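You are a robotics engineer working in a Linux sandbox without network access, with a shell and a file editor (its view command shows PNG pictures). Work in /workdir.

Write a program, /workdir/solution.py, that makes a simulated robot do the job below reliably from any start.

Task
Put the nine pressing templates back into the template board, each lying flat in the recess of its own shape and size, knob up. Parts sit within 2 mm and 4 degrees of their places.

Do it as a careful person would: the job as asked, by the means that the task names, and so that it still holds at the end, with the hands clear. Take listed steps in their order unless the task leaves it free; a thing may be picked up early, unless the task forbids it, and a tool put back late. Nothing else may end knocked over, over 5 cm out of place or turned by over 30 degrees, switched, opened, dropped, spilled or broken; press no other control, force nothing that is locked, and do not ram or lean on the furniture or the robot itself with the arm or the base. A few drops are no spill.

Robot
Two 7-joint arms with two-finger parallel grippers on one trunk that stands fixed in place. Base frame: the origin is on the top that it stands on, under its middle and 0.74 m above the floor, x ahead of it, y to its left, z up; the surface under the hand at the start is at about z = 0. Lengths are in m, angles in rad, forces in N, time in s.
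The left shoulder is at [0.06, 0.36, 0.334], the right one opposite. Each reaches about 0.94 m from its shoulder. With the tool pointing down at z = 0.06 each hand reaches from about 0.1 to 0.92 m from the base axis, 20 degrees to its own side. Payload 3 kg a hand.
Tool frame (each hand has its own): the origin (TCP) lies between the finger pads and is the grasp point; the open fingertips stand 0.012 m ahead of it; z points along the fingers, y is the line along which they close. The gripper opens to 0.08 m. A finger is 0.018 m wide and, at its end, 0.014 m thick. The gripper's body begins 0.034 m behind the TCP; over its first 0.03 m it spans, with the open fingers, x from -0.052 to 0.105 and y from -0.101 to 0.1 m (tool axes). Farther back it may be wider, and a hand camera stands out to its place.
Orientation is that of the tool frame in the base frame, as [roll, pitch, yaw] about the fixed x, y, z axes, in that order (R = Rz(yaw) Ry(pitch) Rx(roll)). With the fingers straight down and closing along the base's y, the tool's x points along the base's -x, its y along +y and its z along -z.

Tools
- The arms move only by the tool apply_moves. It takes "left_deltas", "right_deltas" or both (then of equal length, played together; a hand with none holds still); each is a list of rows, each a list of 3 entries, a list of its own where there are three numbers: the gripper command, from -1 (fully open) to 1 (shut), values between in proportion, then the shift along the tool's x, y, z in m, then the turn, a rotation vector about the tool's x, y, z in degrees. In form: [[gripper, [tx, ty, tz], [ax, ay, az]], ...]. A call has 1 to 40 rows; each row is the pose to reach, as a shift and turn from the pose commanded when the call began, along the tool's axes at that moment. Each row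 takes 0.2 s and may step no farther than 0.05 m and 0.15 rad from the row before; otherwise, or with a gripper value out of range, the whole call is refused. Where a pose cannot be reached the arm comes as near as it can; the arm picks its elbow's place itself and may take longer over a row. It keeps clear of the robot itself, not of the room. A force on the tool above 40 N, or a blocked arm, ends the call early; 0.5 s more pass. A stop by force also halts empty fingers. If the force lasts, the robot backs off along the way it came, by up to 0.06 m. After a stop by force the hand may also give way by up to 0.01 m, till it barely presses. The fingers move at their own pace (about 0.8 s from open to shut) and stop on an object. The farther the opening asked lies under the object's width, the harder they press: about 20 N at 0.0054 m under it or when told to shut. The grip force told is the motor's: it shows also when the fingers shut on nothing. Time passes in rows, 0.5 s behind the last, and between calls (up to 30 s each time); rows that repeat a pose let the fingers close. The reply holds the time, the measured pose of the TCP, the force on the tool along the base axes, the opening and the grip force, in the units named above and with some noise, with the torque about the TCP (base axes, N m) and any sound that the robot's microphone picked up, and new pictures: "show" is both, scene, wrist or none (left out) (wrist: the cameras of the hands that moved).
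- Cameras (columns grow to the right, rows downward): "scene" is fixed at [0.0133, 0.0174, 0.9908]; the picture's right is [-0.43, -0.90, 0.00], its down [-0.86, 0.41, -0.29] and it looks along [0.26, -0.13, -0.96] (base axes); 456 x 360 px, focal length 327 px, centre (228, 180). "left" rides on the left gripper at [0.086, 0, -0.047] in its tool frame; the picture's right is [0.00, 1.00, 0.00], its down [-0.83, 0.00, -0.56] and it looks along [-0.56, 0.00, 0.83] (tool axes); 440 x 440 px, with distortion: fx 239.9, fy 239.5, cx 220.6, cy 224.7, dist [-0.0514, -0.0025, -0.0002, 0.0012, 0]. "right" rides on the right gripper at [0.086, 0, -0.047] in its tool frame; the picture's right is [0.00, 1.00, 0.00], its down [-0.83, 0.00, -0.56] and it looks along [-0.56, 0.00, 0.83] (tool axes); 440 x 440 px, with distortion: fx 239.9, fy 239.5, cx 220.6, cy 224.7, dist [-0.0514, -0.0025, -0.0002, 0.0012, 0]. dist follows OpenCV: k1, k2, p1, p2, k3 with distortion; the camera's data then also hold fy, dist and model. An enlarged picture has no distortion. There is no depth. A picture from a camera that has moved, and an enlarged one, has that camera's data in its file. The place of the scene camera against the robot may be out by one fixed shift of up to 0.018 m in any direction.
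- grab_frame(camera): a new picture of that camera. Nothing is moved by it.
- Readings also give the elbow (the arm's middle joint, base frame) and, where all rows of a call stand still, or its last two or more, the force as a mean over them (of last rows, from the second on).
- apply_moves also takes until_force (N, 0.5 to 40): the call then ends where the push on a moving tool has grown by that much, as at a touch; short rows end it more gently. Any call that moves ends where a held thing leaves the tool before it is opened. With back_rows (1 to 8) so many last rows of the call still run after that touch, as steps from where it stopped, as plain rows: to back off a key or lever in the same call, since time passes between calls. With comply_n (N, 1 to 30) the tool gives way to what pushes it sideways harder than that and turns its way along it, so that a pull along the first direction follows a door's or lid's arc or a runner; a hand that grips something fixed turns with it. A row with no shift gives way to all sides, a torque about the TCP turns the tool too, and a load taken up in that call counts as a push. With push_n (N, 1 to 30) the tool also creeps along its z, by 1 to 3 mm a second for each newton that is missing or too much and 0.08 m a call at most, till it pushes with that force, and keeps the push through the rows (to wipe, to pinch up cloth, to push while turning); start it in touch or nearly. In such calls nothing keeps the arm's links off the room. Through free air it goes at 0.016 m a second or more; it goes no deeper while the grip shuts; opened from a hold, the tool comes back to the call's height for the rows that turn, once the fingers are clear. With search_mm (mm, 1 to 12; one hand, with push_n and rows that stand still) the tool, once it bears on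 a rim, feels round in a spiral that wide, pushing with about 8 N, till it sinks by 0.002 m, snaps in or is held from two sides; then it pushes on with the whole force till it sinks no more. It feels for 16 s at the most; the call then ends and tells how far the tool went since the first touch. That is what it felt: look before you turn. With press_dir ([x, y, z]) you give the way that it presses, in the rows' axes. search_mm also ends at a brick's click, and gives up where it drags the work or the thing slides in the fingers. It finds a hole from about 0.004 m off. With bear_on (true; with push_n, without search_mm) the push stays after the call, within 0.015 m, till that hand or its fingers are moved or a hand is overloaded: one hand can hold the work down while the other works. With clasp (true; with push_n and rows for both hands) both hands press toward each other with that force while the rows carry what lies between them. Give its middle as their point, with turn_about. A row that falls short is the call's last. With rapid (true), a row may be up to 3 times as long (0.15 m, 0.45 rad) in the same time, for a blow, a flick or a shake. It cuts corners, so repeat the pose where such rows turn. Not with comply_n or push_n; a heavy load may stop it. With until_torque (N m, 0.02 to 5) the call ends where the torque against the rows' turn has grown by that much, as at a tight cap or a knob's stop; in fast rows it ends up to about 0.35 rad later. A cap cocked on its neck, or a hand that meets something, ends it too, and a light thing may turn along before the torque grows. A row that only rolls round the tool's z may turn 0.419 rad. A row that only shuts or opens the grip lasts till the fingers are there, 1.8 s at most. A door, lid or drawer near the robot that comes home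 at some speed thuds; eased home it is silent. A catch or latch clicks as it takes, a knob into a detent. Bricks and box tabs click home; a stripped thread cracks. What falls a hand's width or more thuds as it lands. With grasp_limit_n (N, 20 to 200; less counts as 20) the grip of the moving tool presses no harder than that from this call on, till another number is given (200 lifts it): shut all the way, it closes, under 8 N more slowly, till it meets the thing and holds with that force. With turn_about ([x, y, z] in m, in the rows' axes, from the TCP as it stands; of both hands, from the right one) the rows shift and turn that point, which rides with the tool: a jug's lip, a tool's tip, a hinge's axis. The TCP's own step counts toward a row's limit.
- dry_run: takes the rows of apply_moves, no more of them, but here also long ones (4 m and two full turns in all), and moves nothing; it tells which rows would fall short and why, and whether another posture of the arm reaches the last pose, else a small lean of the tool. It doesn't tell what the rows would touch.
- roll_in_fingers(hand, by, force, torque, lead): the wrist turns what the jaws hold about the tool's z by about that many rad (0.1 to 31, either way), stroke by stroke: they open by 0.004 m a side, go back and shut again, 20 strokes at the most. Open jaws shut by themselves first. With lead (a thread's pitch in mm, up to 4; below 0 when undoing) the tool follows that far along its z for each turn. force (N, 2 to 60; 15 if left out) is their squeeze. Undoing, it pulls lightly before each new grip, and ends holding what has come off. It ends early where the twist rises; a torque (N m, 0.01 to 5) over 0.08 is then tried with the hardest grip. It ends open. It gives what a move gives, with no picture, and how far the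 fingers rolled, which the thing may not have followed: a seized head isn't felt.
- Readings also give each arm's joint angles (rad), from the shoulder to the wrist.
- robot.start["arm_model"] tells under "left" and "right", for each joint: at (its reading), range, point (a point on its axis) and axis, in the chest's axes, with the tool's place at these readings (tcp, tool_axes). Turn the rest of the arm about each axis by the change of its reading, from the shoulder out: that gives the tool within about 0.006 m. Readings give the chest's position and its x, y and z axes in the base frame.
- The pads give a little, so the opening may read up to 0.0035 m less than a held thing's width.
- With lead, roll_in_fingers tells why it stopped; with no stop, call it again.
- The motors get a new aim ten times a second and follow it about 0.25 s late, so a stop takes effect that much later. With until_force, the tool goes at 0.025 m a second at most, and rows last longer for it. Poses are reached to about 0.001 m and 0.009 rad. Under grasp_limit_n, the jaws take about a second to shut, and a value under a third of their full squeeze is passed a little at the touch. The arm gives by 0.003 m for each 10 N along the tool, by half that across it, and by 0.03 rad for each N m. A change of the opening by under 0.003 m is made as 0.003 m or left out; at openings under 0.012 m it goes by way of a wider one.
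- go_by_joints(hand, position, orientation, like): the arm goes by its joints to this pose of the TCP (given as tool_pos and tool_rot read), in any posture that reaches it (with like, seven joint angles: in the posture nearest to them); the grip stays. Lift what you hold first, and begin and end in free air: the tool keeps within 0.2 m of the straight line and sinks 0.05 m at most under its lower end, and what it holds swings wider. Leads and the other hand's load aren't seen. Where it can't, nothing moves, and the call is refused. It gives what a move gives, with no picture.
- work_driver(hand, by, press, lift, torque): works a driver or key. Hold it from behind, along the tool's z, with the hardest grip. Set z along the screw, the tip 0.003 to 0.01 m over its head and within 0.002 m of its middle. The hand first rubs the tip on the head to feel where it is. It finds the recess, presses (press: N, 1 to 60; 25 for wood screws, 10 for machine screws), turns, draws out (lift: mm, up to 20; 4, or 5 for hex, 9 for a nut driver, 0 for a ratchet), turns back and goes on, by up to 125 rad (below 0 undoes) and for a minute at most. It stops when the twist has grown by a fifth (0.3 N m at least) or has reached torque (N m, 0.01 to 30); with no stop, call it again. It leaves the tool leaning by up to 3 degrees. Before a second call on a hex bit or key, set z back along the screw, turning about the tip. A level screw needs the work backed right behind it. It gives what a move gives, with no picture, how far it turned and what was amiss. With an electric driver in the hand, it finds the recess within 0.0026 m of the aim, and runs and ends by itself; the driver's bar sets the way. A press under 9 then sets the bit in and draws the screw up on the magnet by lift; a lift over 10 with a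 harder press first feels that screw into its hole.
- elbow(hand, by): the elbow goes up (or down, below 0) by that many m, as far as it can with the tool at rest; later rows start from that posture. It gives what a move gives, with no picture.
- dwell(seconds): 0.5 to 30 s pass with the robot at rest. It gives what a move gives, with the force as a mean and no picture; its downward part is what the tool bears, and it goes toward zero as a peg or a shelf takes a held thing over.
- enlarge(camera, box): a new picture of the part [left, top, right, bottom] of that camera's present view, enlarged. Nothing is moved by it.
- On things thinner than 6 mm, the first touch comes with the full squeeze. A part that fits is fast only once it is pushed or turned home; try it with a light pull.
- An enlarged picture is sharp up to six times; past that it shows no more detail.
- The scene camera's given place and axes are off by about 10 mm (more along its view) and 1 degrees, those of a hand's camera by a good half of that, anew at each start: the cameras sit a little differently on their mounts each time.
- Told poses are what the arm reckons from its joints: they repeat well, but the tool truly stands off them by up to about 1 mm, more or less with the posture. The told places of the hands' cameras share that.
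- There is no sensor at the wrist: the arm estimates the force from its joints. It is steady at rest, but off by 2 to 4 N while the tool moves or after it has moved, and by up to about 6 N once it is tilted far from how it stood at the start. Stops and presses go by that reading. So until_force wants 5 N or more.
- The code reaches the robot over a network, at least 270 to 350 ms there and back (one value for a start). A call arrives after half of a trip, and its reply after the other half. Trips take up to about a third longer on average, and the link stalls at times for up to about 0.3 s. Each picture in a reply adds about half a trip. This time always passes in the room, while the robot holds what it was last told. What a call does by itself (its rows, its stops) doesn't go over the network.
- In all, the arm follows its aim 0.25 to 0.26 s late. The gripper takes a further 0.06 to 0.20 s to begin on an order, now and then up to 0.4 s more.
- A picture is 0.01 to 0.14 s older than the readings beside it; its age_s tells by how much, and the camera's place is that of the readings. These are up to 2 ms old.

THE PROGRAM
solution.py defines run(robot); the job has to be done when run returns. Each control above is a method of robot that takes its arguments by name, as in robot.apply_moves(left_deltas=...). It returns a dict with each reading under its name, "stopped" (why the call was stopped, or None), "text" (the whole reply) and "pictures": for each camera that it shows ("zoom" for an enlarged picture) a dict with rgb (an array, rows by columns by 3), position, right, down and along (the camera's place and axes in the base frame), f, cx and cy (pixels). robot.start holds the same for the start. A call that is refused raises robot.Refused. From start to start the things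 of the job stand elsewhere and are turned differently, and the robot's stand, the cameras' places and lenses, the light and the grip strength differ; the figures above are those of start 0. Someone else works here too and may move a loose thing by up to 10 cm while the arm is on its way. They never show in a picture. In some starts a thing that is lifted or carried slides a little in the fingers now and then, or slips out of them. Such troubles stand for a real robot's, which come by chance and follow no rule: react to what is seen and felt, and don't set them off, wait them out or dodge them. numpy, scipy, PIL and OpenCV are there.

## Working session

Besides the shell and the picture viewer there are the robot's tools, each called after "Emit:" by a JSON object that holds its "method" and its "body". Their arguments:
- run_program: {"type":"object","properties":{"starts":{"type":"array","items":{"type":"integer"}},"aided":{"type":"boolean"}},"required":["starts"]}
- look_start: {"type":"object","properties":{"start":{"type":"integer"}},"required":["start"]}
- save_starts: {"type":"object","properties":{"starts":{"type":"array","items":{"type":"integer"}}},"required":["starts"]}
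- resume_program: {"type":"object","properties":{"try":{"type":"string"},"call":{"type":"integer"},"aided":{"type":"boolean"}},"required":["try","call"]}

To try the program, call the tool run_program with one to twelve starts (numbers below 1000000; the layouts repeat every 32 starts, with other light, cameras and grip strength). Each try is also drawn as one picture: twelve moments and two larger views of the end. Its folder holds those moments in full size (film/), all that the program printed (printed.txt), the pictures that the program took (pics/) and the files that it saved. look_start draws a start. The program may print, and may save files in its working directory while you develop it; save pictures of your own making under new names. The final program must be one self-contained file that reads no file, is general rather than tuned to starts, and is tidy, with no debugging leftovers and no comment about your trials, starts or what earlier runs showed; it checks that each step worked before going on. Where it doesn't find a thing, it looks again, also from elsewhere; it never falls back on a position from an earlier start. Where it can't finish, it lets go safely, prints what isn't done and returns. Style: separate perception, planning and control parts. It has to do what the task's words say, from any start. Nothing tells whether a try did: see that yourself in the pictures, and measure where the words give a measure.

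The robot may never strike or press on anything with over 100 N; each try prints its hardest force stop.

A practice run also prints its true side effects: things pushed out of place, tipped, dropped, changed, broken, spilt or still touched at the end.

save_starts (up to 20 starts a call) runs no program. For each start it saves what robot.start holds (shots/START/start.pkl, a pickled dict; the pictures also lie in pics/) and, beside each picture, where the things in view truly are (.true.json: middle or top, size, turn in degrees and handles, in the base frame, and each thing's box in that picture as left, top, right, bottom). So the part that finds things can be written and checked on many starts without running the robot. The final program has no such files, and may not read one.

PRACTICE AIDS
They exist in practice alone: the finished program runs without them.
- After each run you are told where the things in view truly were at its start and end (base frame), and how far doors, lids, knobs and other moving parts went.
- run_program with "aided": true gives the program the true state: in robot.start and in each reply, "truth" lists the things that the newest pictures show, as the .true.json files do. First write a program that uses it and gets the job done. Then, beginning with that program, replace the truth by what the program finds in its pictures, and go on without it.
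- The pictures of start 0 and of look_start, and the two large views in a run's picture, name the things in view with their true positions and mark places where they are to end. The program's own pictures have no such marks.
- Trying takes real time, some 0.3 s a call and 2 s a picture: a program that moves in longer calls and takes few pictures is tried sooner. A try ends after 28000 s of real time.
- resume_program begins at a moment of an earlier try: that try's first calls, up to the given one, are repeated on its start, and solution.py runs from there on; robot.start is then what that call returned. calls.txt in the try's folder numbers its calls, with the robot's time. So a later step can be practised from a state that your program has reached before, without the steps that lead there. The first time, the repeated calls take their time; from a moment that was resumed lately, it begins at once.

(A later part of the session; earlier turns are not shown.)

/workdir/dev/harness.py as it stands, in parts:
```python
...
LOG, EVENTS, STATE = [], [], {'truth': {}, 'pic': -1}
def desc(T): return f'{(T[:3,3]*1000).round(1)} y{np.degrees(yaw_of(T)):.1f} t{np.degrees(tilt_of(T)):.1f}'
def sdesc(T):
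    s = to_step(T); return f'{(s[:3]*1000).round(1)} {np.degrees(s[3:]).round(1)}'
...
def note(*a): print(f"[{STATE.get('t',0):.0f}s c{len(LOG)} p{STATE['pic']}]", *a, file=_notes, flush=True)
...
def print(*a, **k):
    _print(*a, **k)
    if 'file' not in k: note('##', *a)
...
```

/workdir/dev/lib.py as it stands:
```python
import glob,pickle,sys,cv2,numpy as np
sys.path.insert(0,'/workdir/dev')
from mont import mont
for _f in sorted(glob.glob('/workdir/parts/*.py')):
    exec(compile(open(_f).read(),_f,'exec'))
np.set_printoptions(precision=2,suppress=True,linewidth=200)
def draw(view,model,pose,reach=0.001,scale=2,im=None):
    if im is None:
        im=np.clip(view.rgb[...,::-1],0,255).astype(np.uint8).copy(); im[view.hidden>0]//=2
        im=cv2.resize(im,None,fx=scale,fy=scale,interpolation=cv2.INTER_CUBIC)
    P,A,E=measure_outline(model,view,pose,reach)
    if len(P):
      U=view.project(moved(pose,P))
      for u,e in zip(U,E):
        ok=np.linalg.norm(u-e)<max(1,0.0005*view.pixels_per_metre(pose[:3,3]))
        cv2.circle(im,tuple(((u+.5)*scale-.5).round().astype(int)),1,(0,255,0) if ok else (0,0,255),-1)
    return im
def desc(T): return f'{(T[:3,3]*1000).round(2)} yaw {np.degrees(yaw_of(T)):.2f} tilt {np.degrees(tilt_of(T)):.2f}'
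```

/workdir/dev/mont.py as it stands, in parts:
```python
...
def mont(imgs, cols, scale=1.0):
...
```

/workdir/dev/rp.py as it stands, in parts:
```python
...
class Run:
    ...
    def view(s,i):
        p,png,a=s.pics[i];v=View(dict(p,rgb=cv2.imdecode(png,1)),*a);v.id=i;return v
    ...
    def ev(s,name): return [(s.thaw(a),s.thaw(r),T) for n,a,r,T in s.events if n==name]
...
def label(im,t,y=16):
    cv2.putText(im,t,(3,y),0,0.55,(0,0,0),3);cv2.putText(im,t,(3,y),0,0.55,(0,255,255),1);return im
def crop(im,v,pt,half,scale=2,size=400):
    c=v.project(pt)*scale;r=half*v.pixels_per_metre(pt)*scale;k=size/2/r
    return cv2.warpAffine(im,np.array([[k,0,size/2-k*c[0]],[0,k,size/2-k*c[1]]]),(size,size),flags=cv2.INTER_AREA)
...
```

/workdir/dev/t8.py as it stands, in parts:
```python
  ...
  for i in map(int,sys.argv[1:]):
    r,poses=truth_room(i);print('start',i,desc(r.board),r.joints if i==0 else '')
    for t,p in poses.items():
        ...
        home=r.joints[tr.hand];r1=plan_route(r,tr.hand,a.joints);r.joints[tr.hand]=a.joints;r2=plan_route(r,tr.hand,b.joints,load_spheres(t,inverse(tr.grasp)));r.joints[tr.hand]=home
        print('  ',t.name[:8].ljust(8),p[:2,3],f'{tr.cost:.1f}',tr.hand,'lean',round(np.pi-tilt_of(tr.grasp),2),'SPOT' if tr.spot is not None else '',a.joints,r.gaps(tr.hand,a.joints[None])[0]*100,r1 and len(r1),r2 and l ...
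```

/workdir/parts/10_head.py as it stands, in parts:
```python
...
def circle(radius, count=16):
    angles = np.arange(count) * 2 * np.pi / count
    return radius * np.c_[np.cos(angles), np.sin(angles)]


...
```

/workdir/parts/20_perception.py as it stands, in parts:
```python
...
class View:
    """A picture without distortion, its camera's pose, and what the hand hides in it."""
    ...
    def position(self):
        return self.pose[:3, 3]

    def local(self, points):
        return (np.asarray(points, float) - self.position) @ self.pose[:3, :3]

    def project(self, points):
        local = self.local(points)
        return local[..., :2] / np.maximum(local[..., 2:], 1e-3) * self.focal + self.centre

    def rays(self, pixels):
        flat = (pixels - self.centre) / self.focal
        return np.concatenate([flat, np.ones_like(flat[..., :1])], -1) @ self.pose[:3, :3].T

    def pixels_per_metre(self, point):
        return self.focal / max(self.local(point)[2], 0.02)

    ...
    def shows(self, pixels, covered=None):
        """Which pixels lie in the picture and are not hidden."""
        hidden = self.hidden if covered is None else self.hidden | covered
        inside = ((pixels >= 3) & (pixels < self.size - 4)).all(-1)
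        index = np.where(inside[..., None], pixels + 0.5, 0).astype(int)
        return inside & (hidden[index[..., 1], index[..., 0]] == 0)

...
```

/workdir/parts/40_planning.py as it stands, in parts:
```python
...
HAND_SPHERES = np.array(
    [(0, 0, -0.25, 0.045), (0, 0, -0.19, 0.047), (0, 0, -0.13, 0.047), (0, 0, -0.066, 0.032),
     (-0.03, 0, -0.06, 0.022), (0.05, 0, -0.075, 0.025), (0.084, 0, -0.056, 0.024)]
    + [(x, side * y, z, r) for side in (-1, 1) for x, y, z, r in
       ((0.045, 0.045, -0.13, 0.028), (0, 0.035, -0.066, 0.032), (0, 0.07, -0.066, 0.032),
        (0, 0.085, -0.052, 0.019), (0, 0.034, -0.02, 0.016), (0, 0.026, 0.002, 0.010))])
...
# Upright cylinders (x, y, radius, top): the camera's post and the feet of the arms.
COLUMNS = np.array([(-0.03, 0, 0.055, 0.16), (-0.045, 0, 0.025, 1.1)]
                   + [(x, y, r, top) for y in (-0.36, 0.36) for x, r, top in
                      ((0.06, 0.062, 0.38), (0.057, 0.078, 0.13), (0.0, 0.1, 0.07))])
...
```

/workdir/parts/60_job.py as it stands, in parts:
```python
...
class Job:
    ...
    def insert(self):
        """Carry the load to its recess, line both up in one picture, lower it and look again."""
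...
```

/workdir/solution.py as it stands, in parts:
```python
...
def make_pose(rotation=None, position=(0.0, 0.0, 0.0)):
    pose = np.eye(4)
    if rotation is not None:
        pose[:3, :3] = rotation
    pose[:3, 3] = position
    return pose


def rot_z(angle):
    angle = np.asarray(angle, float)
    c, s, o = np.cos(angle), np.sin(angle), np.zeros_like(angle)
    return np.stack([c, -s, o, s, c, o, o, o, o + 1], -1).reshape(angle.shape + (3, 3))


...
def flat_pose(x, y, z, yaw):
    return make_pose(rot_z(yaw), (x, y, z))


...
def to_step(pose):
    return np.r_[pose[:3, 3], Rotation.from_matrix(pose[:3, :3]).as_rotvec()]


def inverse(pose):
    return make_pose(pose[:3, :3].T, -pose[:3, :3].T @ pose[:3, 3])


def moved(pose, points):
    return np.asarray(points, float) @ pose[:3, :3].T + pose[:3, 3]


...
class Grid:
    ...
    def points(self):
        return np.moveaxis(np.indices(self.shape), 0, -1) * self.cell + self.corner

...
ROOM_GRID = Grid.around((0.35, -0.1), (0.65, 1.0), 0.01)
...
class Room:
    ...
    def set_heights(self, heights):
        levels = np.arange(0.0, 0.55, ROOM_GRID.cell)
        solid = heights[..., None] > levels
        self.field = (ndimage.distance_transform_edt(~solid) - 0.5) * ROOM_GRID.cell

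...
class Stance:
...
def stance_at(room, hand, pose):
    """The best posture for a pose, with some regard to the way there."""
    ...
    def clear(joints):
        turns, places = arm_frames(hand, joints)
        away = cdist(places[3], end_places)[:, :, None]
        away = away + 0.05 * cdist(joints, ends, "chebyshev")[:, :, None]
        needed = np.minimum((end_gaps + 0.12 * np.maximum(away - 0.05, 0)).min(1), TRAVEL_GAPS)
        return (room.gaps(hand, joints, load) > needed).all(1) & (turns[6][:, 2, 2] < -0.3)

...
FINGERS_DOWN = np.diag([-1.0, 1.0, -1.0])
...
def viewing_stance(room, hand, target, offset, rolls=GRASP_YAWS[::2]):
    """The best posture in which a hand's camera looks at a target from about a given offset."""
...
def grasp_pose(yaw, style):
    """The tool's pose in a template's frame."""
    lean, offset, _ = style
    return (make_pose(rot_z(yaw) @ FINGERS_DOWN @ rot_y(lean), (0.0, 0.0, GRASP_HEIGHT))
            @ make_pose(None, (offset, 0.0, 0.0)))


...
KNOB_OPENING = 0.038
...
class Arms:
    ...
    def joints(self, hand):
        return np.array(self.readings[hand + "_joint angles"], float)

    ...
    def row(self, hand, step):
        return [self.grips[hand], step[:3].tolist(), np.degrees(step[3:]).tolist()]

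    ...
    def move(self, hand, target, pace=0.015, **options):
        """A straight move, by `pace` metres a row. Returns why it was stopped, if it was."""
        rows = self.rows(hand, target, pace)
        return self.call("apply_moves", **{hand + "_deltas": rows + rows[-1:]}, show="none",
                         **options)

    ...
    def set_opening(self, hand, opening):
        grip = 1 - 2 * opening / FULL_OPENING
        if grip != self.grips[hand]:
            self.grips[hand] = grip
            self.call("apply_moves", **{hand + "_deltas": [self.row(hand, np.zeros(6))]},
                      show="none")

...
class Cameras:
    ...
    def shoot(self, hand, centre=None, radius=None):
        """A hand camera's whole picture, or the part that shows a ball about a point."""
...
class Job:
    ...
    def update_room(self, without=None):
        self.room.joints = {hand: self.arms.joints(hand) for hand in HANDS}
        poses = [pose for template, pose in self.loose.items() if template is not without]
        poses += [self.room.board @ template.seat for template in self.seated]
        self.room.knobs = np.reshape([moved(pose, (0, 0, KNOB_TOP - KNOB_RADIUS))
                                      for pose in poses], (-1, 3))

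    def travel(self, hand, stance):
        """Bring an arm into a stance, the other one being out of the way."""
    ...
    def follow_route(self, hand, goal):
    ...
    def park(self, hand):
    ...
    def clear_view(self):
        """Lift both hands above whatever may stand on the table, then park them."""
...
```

View /workdir/view/a.png

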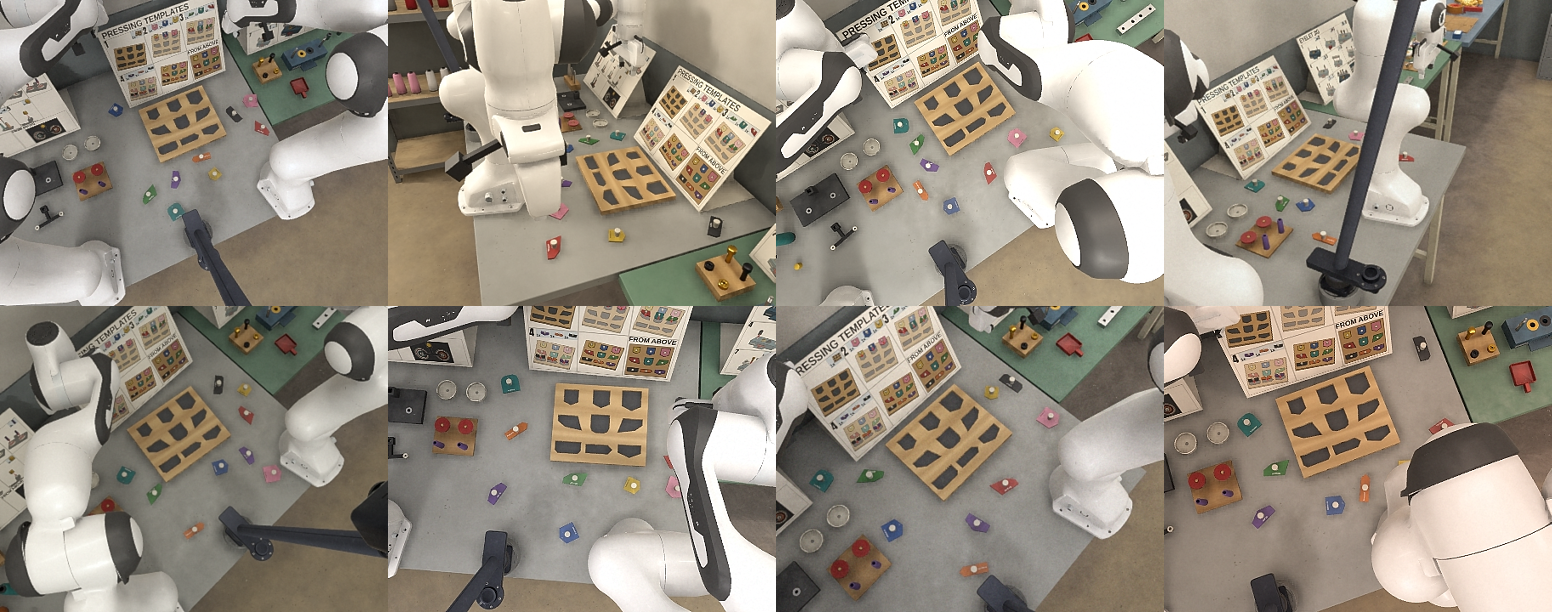

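```bash
cd /workdir/dev; cat > /tmp/q.py <<'E'
import sys; sys.path.insert(0,'/workdir/dev')
from rp import *
r=Run(12)
a,_,T=r.ev('survey')[0]
mount=dict(a[4])['right']
ims=[]
for i in (1,10,13,16,18,15):
    v=r.view(i);v.pose=v.told_pose@mount
    im=np.clip(v.rgb[...,::-1]*1.6,0,255).astype(np.uint8);im=cv2.resize(im,None,fx=4,fy=4,interpolation=cv2.INTER_CUBIC)
    for z,col in ((0,(0,255,0)),(0.13,(0,255,255))):
        for x in (-0.04,0,0.04):
            for y in (-0.03,0,0.03):
                cv2.circle(im,tuple(((v.project((x,y,z))+.5)*4).astype(int)),3,col,-1)
    ims.append(label(crop(im,v,np.array([0.02,0,0.07]),0.11,4,420),str(i)))
cv2.imwrite('../view/a.png',mont(ims,3))
E
python3 /tmp/q.py
```

```text
(no output)
```

View /workdir/view/a.png

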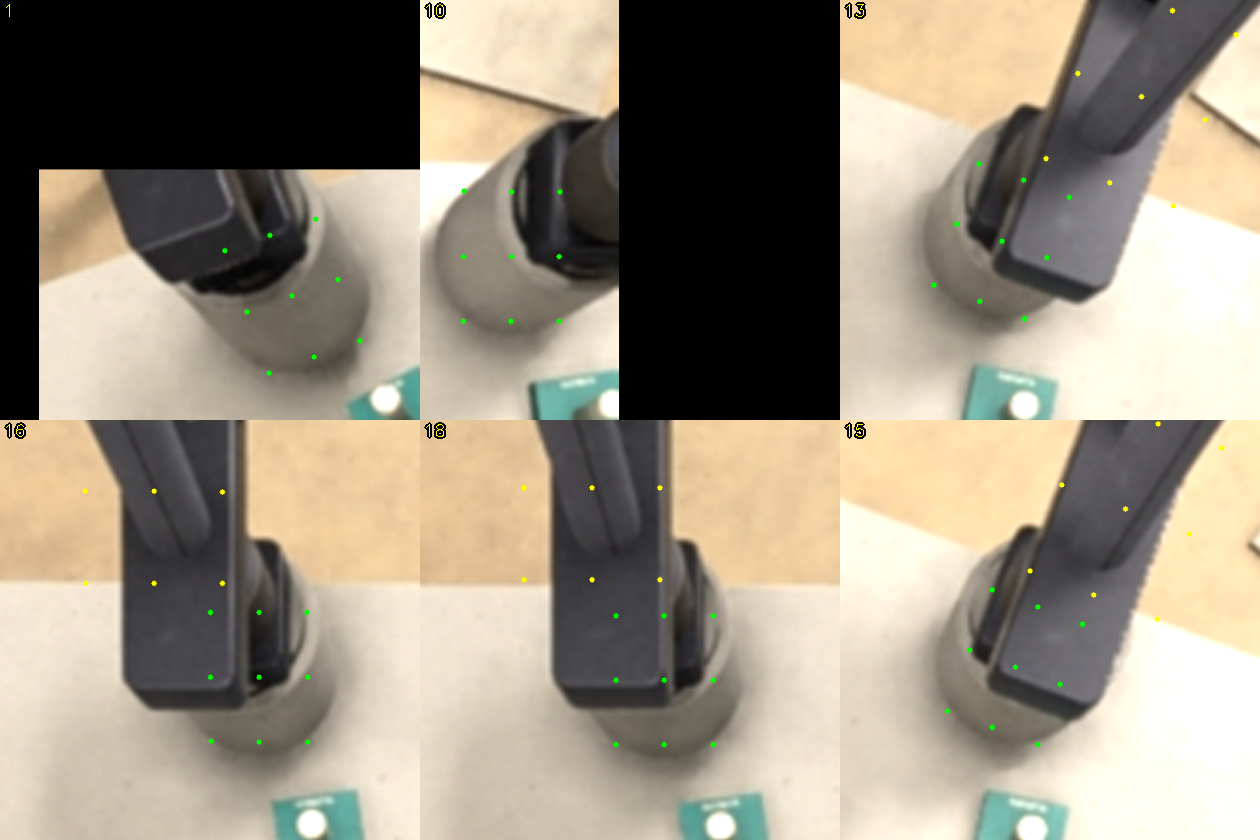

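```bash
cd /workdir/dev; cat > /tmp/q.py <<'E'
import sys; sys.path.insert(0,'/workdir/dev')
from rp import *
r=Run(12)
a,_,T=r.ev('survey')[0]
mount=dict(a[4])['right']
off={1:(0,0),10:(420,0),13:(840,0),16:(0,420),18:(420,420),15:(840,420)}
def ray(i,p):
    v=r.view(i);v.pose=v.told_pose@mount;pt=np.array([0.02,0,0.07])
    c=v.project(pt)*4;k=210/(0.11*v.pixels_per_metre(pt)*4)
    px=((np.array(p)-off[i]-210)/k+c)/4-.5;d=v.rays(px);return v.position,d/np.linalg.norm(d)
def tri(d):
    A=0;b=0
    for i,p in d.items():
        o,u=ray(i,p);M=np.eye(3)-np.outer(u,u);A=A+M;b=b+M@o
    x=np.linalg.solve(A,b);return (x*1000).round(0),[round(1000*np.linalg.norm(np.cross(ray(i,p)[1],x-ray(i,p)[0]))) for i,p in d.items()]
print(tri({13:(1008,258),16:(124,684),18:(554,684),15:(999,674),1:(133,250)}))
print(tri({13:(1110,292),16:(235,684),18:(665,684),15:(1102,714),1:(237,215)}))
print('lower',tri({13:(993,272),16:(135,710),18:(565,710),15:(987,688),1:(168,286)}))
print('pole base',tri({13:(1115,135),16:(180,535),18:(610,535),15:(1100,548)}))
# pole axis: planes through camera and picture line
for z in (0.2,0.25):
  for i,p in {13:(1215,10),16:(132,425),18:(575,425),15:(1175,425)}.items(): pass
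N=[];B=[]
for i,(p,q) in {13:((1115,135),(1212,5)),16:((180,535),(132,422)),18:((610,535),(573,422)),15:((1100,548),(1177,422))}.items():
    o,u=ray(i,p);_,w=ray(i,q);n=np.cross(u,w);N.append(n/np.linalg.norm(n))
print('dir',np.linalg.svd(np.array(N))[2][-1],np.linalg.svd(np.array(N))[1])
E
python3 /tmp/q.py; cat col.py | head -30
```

```text
(array([ 73., -24., 110.]), [1, 1, 1, 1, 0])
(array([ 73.,  27., 109.]), [1, 1, 0, 2, 0])
lower (array([ 75., -25.,  95.]), [1, 2, 1, 1, 3])
pole base (array([  3.,   1., 109.]), [1, 1, 0, 2])
dir [ 0.28  0.02 -0.96] [1.9  0.62 0.04]
import json,pickle,numpy as np,cv2
from collections import defaultdict
np.set_printoptions(precision=2,suppress=True,linewidth=200)
def chroma(rgb):
    l=np.log(rgb+8.0);return np.stack([l[...,0]-l[...,1],l[...,2]-l[...,1],l.mean(-1)],-1)
D=defaultdict(list);W=[]
for i in range(32):
    s=pickle.load(open(f'shots/{i}/start.pkl','rb'))
    for c in['scene','left','right']:
        im=s['pictures'][c]['rgb'].astype(float);ch=chroma(im)
        T=json.load(open(f'shots/{i}/pics/000_{c}.true.json'))['things']
        for t in T:
            n=t['name']
            if 'box' not in t or not(n.endswith('template') or n=='template board'): continue
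            l,u,r,b=t['box']
            if min(l,u)<8 or r>im.shape[1]-8 or b>im.shape[0]-8 or min(r-l,b-u)<14: continue
            ring=np.concatenate([ch[u-7:u-3,l:r].reshape(-1,3),ch[b+3:b+7,l:r].reshape(-1,3),ch[u:b,l-7:l-3].reshape(-1,3),ch[u:b,r+3:r+7].reshape(-1,3)]);w=np.median(ring,0)
            x=ch[u:b,l:r].reshape(-1,3)-w
            if n=='template board':
                d=x[:,0]-x[:,1];D[n].append(np.median(x[d>np.percentile(d,65)],0));W.append(w)
            else:
                d=-x[:,2] if n[:4]=='cuff' else np.hypot(x[:,0],x[:,1]);D[n].append(np.median(x[d>np.percentile(d,75)],0))
for n,v in D.items():
    v=np.array(v);print(n.ljust(24),len(v),np.median(v,0),np.percentile(v,7,0),np.percentile(v,93,0))
W=np.array(W);print('white',np.median(W,0),W.min(0),W.max(0))
ims=[cv2.imread(f'shots/{i}/pics/000_{c}.png') for i,c in[(2,'left'),(3,'right'),(13,'left'),(15,'right'),(18,'left'),(21,'right'),(24,'right'),(29,'left')]]
import sys;sys.path.insert(0,'dev');from mont import mont
cv2.imwrite('view/a.png',mont(ims,4))
```

```bash
cd /workdir/dev; cat > /tmp/q.py <<'E'
import sys; sys.path.insert(0,'/workdir/dev')
from rp import *
ims=[]
for i in range(32):
    s=pickle.load(open(f'../shots/{i}/start.pkl','rb'));v=View(s['pictures']['scene'])
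    if not v.shows(v.project(np.array([0,0,0.15]))): continue
    print(i,v.position,end='; ')
    im=np.clip(v.rgb[...,::-1]*1.3,0,255).astype(np.uint8).copy()
    for z in np.arange(0.11,1.0,0.1):
        for x,col in ((0.003,(0,255,0)),(-0.045,(0,255,255)),(0.003-0.29*(z-.11),(0,0,255))):
            if v.local((x,0,z))[2]>0.05: cv2.circle(im,tuple(v.project((x,0,z)).astype(int)),2,col,-1)
    cv2.polylines(im,[v.project([(0.075,-.026,.11),(0.075,.026,.11),(-.03,.026,.11),(-.03,-.026,.11)]).astype(int)],True,(255,255,0))
    ims.append((np.hypot(*v.position[:2]),label(im,str(i))))
ims.sort(key=lambda a:-a[0])
cv2.imwrite('../view/a.png',mont([i for _,i in ims[:6]+ims[-3:]],3))
E
python3 /tmp/q.py
```

```text
0 [0.01 0.02 0.99]; 1 [-0.08 -0.11  0.94]; 2 [-0.15  0.15  1.31]; 3 [ 0.03 -0.01  1.01]; 4 [ 0.02 -0.01  1.  ]; 5 [-0.07  0.08  0.99]; 6 [ 0.02 -1.16  0.68]; 8 [ 0.12 -0.16  0.98]; 9 [0.04 0.03 1.06]; 10 [ 0.14 -0.21  1.01]; 11 [-0.04 -0.12  1.03]; 12 [-0.36  0.57  0.85]; 13 [-0.04  0.21  1.33]; 14 [ 0.14 -0.11  1.  ]; 16 [-0.    0.01  1.02]; 17 [ 0.13 -0.09  1.04]; 18 [ 0.02 -0.01  0.99]; 19 [-0.02 -0.02  0.96]; 20 [0.1  0.14 1.01]; 21 [0.02 0.12 1.28]; 22 [ 0.04 -0.11  1.05]; 23 [ 0.14 -0.21  0.99]; 24 [ 0.09 -0.22  1.  ]; 25 [ 0.1  -0.05  1.04]; 26 [0.06 0.08 1.02]; 27 [0.03 0.08 1.02]; 28 [0.   0.14 0.97]; 30 [ 0.01 -0.08  0.93]; 31 [-0.02  0.01  0.95]; 
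```

View /workdir/view/a.png

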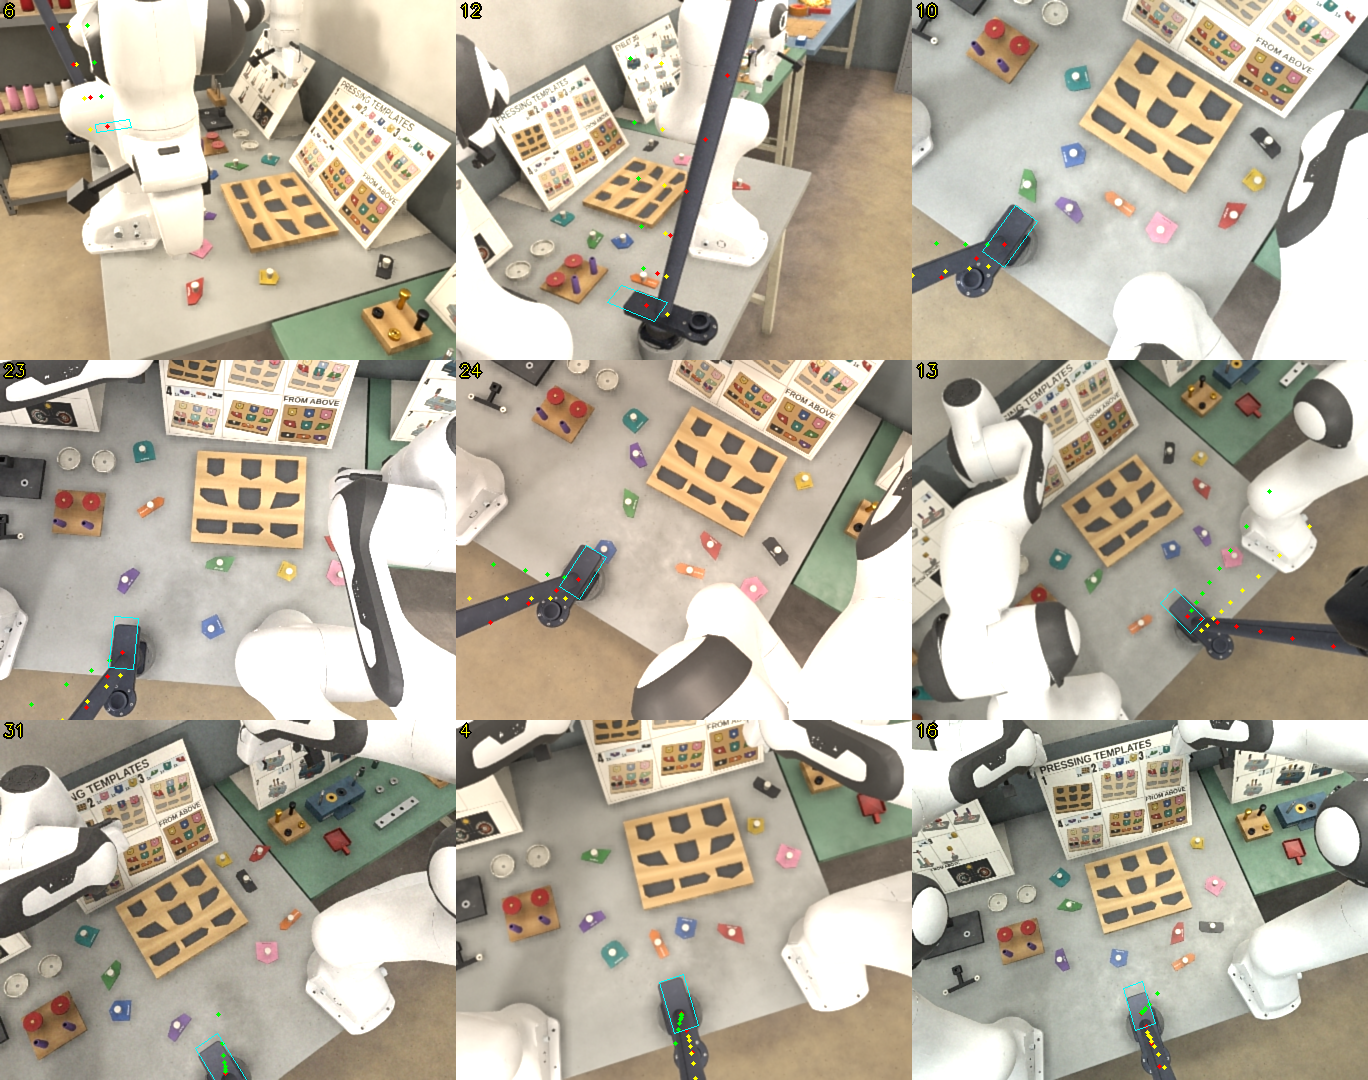

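```bash
cd /workdir && python3 - <<'E'
p='parts/40_planning.py'
s=open(p).read()
s=s.replace('''COLUMNS = np.array([(-0.03, 0, 0.055, 0.16), (-0.045, 0, 0.025, 1.1)]
                   + [''','''COLUMNS = np.array([(0, 0, 0.048, 0.11), (0.057, 0.008, 0.023, 0.11), (0.057, -0.008, 0.023, 0.11),
                    (0, 0, 0.02, 0.17), (-0.03, 0, 0.025, 0.3), (-0.08, 0, 0.04, 0.55)]
                   + [''')
open(p,'w').write(s)
p='dev/t8.py'
s=open(p).read()
s=s.replace("        print('  ',t.name[:8]","        if tr.cost>6 or not r1 or not r2: print('  ',t.name[:8]").replace("print('start',i,desc(r.board),r.joints if i==0 else '')","print('start',i,r.board[:2,3],len(poses))")
open(p,'w').write(s)
E
cd /workdir; (OMP_NUM_THREADS=1 python3 dev/t8.py $(seq 0 15) > /tmp/a.txt &  OMP_NUM_THREADS=1 python3 dev/t8.py $(seq 16 31) > /tmp/b.txt; wait); cat /tmp/a.txt /tmp/b.txt | cut -c1-160
```

```text
start 0 [ 0.4  -0.12] 9
start 1 [ 0.41 -0.11] 9
start 2 [ 0.4 -0.1] 9
start 3 [ 0.41 -0.2 ] 9
start 4 [ 0.36 -0.13] 9
start 5 [ 0.35 -0.1 ] 9
start 6 [ 0.4  -0.42] 8
start 7 [ 0.41 -0.08] 9
start 8 [ 0.4  -0.32] 9
   cuff     [ 0.44 -0.52] 1.1 right lean 0.0  [-0.15  0.16 -0.22  2.67  0.11  0.31 -0.25] [10.59  6.82 15.33] 1 None 0.7 3.5
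start 9 [ 0.41 -0.07] 9
   green collar NONE [0.1  0.04]
start 10 [ 0.4 -0.1] 9
start 11 [ 0.4  -0.12] 9
start 12 [ 0.32 -0.45] 9
   flap     [ 0.13 -0.46] 6.1 right lean 0.2  [-1.28  0.11  0.59  2.92  2.82 -0.35  0.08] [34.24  7.45  1.95] 2 4 0.4 0.0
start 13 [ 0.38 -0.1 ] 9
   large po [ 0.06 -0.22] 4.6 left lean 0.2  [ 1.24  0.48  0.29  2.21 -0.5   0.3   0.5 ] [39.42  7.45  0.77] 3 None 0.8 0.9
start 14 [ 0.4  -0.17] 9
   flap NONE [0.1  0.02]
start 15 [ 0.41 -0.14] 8
start 16 [ 0.38 -0.1 ] 9
start 17 [ 0.39 -0.14] 9
start 18 [ 0.4  -0.16] 9
   red coll [ 0.36 -0.42] 1.1 right lean 0.0  [ 1.68  0.86 -1.48  2.89  1.44  0.86 -0.9 ] [9.29 7.45 5.31] 3 None 0.7 3.0
start 19 [ 0.39 -0.13] 9
start 20 [ 0.4  -0.12] 9
start 21 [ 0.41 -0.11] 9
start 22 [ 0.4  -0.13] 9
start 23 [ 0.39 -0.24] 9
start 24 [ 0.4  -0.14] 9
   medium pocket NONE [ 0.09 -0.  ]
start 25 [ 0.4  -0.09] 9
start 26 [ 0.4  -0.23] 9
start 27 [ 0.36 -0.14] 9
   cuff     [ 0.37 -0.36] 1.1 right lean 0.0  [ 1.88  0.84 -1.48  2.88  1.43  0.85 -1.72] [11.85  7.45  5.  ] 3 None 0.9 4.1
start 28 [ 0.41 -0.13] 9
start 29 [ 0.39 -0.28] 9
   red coll [ 0.28 -0.55] 1.2 right lean 0.0  [ 1.23  1.06 -1.47  2.91  1.54  1.05 -1.05] [19.01  7.45  4.61] 3 None 0.6 3.2
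   cuff     [ 0.52 -0.58] 1.2 right lean 0.0  [-0.21  0.34 -0.22  2.37  0.17  0.45 -2.27] [ 4.98  7.45 14.41] 2 None 0.8 3.5
start 30 [ 0.4  -0.17] 9
start 31 [ 0.4  -0.12] 9
```

```bash
cd /workdir && cat > dev/x_common.py <<'E'
def truth_setup(job, robot):
    T = dict(STATE['truth']); T.update({t['name']: t for t in robot.start['truth']})
    b = T['template board']; job.room.board = flat_pose(*b['centre'][:2], 0.019, np.radians(b['yaw']))
    P = ROOM_GRID.points(); H = np.clip((P[..., 0] - b['centre'][0] - 0.125) * 1.43, 0, 0.28)
    H = np.maximum(H, 0.09 * ((np.abs(P[..., 1] - b['centre'][1]) > 0.32) & (P[..., 0] > 0.25)))
    job.room.set_heights(H)
    return T
E
cat > dev/e14.py <<'E'
def _run(robot):
    job = Job(robot); job.clear_view(); T = truth_setup(job, robot); job.update_room()
    A = job.arms
    Rx = lambda a: Rotation.from_rotvec((a, 0, 0)).as_matrix()
    pose = make_pose(Rx(0.9) @ FINGERS_DOWN, (0.36, -0.08, 0.28))
    job.travel('right', stance_at(job.room, 'right', pose)); job.room.resting['right'] = A.joints('right')
    tool = A.tool('right'); tgt = moved(tool, (0, 0, -0.07)); axis = tool[:3, 1] * np.sign(tool[2, 1])
    job.update_room()
    st = viewing_stance(job.room, 'left', tgt, 0.33 * axis); job.follow_route('left', st.joints); job.parked.clear()
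    job.cameras.shoot('left', tgt, 0.16); note('tool', tool.tolist())
    A.move('right', tool @ make_pose(rot_z(np.pi)), pace=0.03); job.cameras.shoot('left', tgt, 0.16); note('tool', A.tool('right').tolist())
    job.park('left'); job.park('right')
    # dry runs near the post
    k = T['medium pocket template']; knob = flat_pose(*k['centre'][:2], 0, 0); note(k)
    for hand in ('left',):
        for lean in (-0.45,):
            g = knob @ grasp_pose(np.pi, (lean, 0.004, 0)); note(desc(g), g[:3, 0], g[:3, 2])
            up = g @ make_pose(None, (0, 0, -0.13)); job.update_room()
            st = stance_at(job.room, hand, up); note(st.cost, st.joints)
            A.set_opening(hand, KNOB_OPENING); job.travel(hand, st)
            for l2 in (0, -0.2, -0.3, -0.45):
                g2 = knob @ grasp_pose(np.pi, (l2, 0.004, 0))
                rows = [A.row(hand, to_step(inverse(A.tool(hand)) @ g2 @ make_pose(None, (0, 0, -d)))) for d in (0.1, 0.065, 0.03, 0)]
                note(l2, robot.dry_run(**{hand + '_deltas': rows})['text'])
            A.move(hand, g @ make_pose(None, (0, 0, -0.08))); job.cameras.shoot(hand)
            s = A.move(hand, g, pace=0.004, until_force=6); note(s, sdesc(inverse(g) @ A.tool(hand)), A.readings[hand + '_force'])
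            job.update_room()
            job.room.resting[hand] = A.joints(hand)
            st = viewing_stance(job.room, 'right', np.array([0.1, 0, 0.08]), np.array([0.03, -0.2, 0.2])); job.follow_route('right', st.joints)
            job.cameras.shoot('right', np.array([0.11, 0, 0.07]), 0.12)
E
cat > dev/xb.sh <<'E'
#!/bin/sh
cd /workdir; cat parts/*.py dev/harness.py dev/x_common.py "$1" > solution.py; python3 -c "import ast;ast.parse(open('solution.py').read())"
E
chmod +x dev/xb.sh; dev/xb.sh dev/e14.py
```

```text
(no output)
```

Emit:
{"method": "run_program", "body": {"starts": [24], "aided": true}}

```text
start 24: the program ran to its end; ended at 57 s after 31 calls; force stops 0; side effects: none; picture: runs/013_start24/film.png
truly, at the start (base frame, m): template board middle [0.398, -0.136, 0.01], turned -88.0 degrees; cuff template middle [0.301, -0.36, 0.012], turned 67.0 degrees; placket template middle [0.151, -0.204, 0.012], turned 106.0 degrees; flap template middle [0.329, 0.058, 0.012], turned -126.0 degrees; red collar template middle [0.228, -0.216, 0.012], turned -98.0 degrees; round pocket template middle [0.408, 0.113, 0.012], turned 169.0 degrees; green collar template middle [0.217, 0.01, 0.012], turned -163.0 degrees; small pocket template middle [0.491, -0.332, 0.012], turned 134.0 degrees; medium pocket template middle [0.089, -0.003, 0.012], turned 88.0 degrees; large pocket template middle [0.191, -0.356, 0.012], turned 160.0 degrees; template leaflet middle [0.641, -0.115, 0.133], turned -90.0 degrees; brass punch middle [0.498, -0.5, 0.038], turned -90.0 degrees; black punch middle [0.498, -0.55, 0.038], turned -90.0 degrees; black die middle [0.446, -0.5, 0.024], turned -90.0 degrees; brass die middle [0.446,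 -0.55, 0.024], turned -90.0 degrees; punch block middle [0.472, -0.525, 0.012], turned -90.0 degrees
truly, at the end (base frame, m): template board middle [0.398, -0.136, 0.01], turned -88.0 degrees; cuff template middle [0.301, -0.36, 0.012], turned 67.0 degrees; placket template middle [0.151, -0.204, 0.012], turned 106.0 degrees; flap template middle [0.329, 0.058, 0.012], turned -126.0 degrees; red collar template middle [0.228, -0.216, 0.012], turned -98.0 degrees; round pocket template middle [0.408, 0.113, 0.012], turned 169.0 degrees; green collar template middle [0.217, 0.01, 0.012], turned -163.0 degrees; small pocket template middle [0.491, -0.332, 0.012], turned 134.0 degrees; large pocket template middle [0.191, -0.356, 0.012], turned 160.0 degrees; cone holder middle [0.295, 0.241, 0.031], turned -90.0 degrees; felt pad middle [0.353, 0.241, 0.021], turned -90.0 degrees; pad peg board middle [0.327, 0.275, 0.013], turned -90.0 degrees; cone cup middle [0.462, 0.227, 0.007], turned -90.0 degrees
```

```bash
cd /workdir; cut -c1-400 runs/013_start24/notes.txt | grep -v "tool \["; cd dev; cat > /tmp/q.py <<'E'
import sys; sys.path.insert(0,'/workdir/dev')
from rp import *
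import re
r=Run(13)
tools=[np.array(eval(l.split('tool ')[1])) for l in open(r.dir+'/notes.txt') if 'tool [' in l]
ims=[]
for i in range(len(r.pics)):
    v=r.view(i);im=cv2.resize(np.clip(v.rgb[...,::-1],0,255).astype(np.uint8),None,fx=1.7,fy=1.7,interpolation=cv2.INTER_CUBIC)
    if i<2:
        for x,y,z,rad in HAND_SPHERES:
            if y==0:
                p=moved(tools[i],(x,y,z));cv2.circle(im,tuple(((v.project(p)+.5)*1.7).astype(int)),int(rad*v.pixels_per_metre(p)*1.7),(0,255,0))
    ims.append(im)
cv2.imwrite('../view/a.png',mont(ims,2))
E
python3 /tmp/q.py
```

```text
[32s c15 p1] {'name': 'medium pocket template', 'centre': [0.089, -0.003, 0.012], 'size': [0.047, 0.051, 0.024], 'yaw': 88.0, 'tilt': 0, 'foot_top_z': [0.0, 0.024]}
[32s c15 p1] [92.6 -3.  19.8] y-0.0 t154.2 [ 0.9  -0.   -0.43] [-0.43  0.   -0.9 ]
[32s c15 p1] 0.6003812381426689 [-0.5   0.68  1.51  2.69 -0.45  0.7  -1.67]
[40s c20 p1] 0 every row is in reach
[40s c21 p1] -0.2 every row is in reach
[40s c22 p1] -0.3 every row is in reach
[40s c23 p1] -0.45 every row is in reach
[50s c27 p2] None [-0.7  0.5  0.3] [-0.1 -0.4 -0. ] [-1.3, -0.4, 1.2]
```

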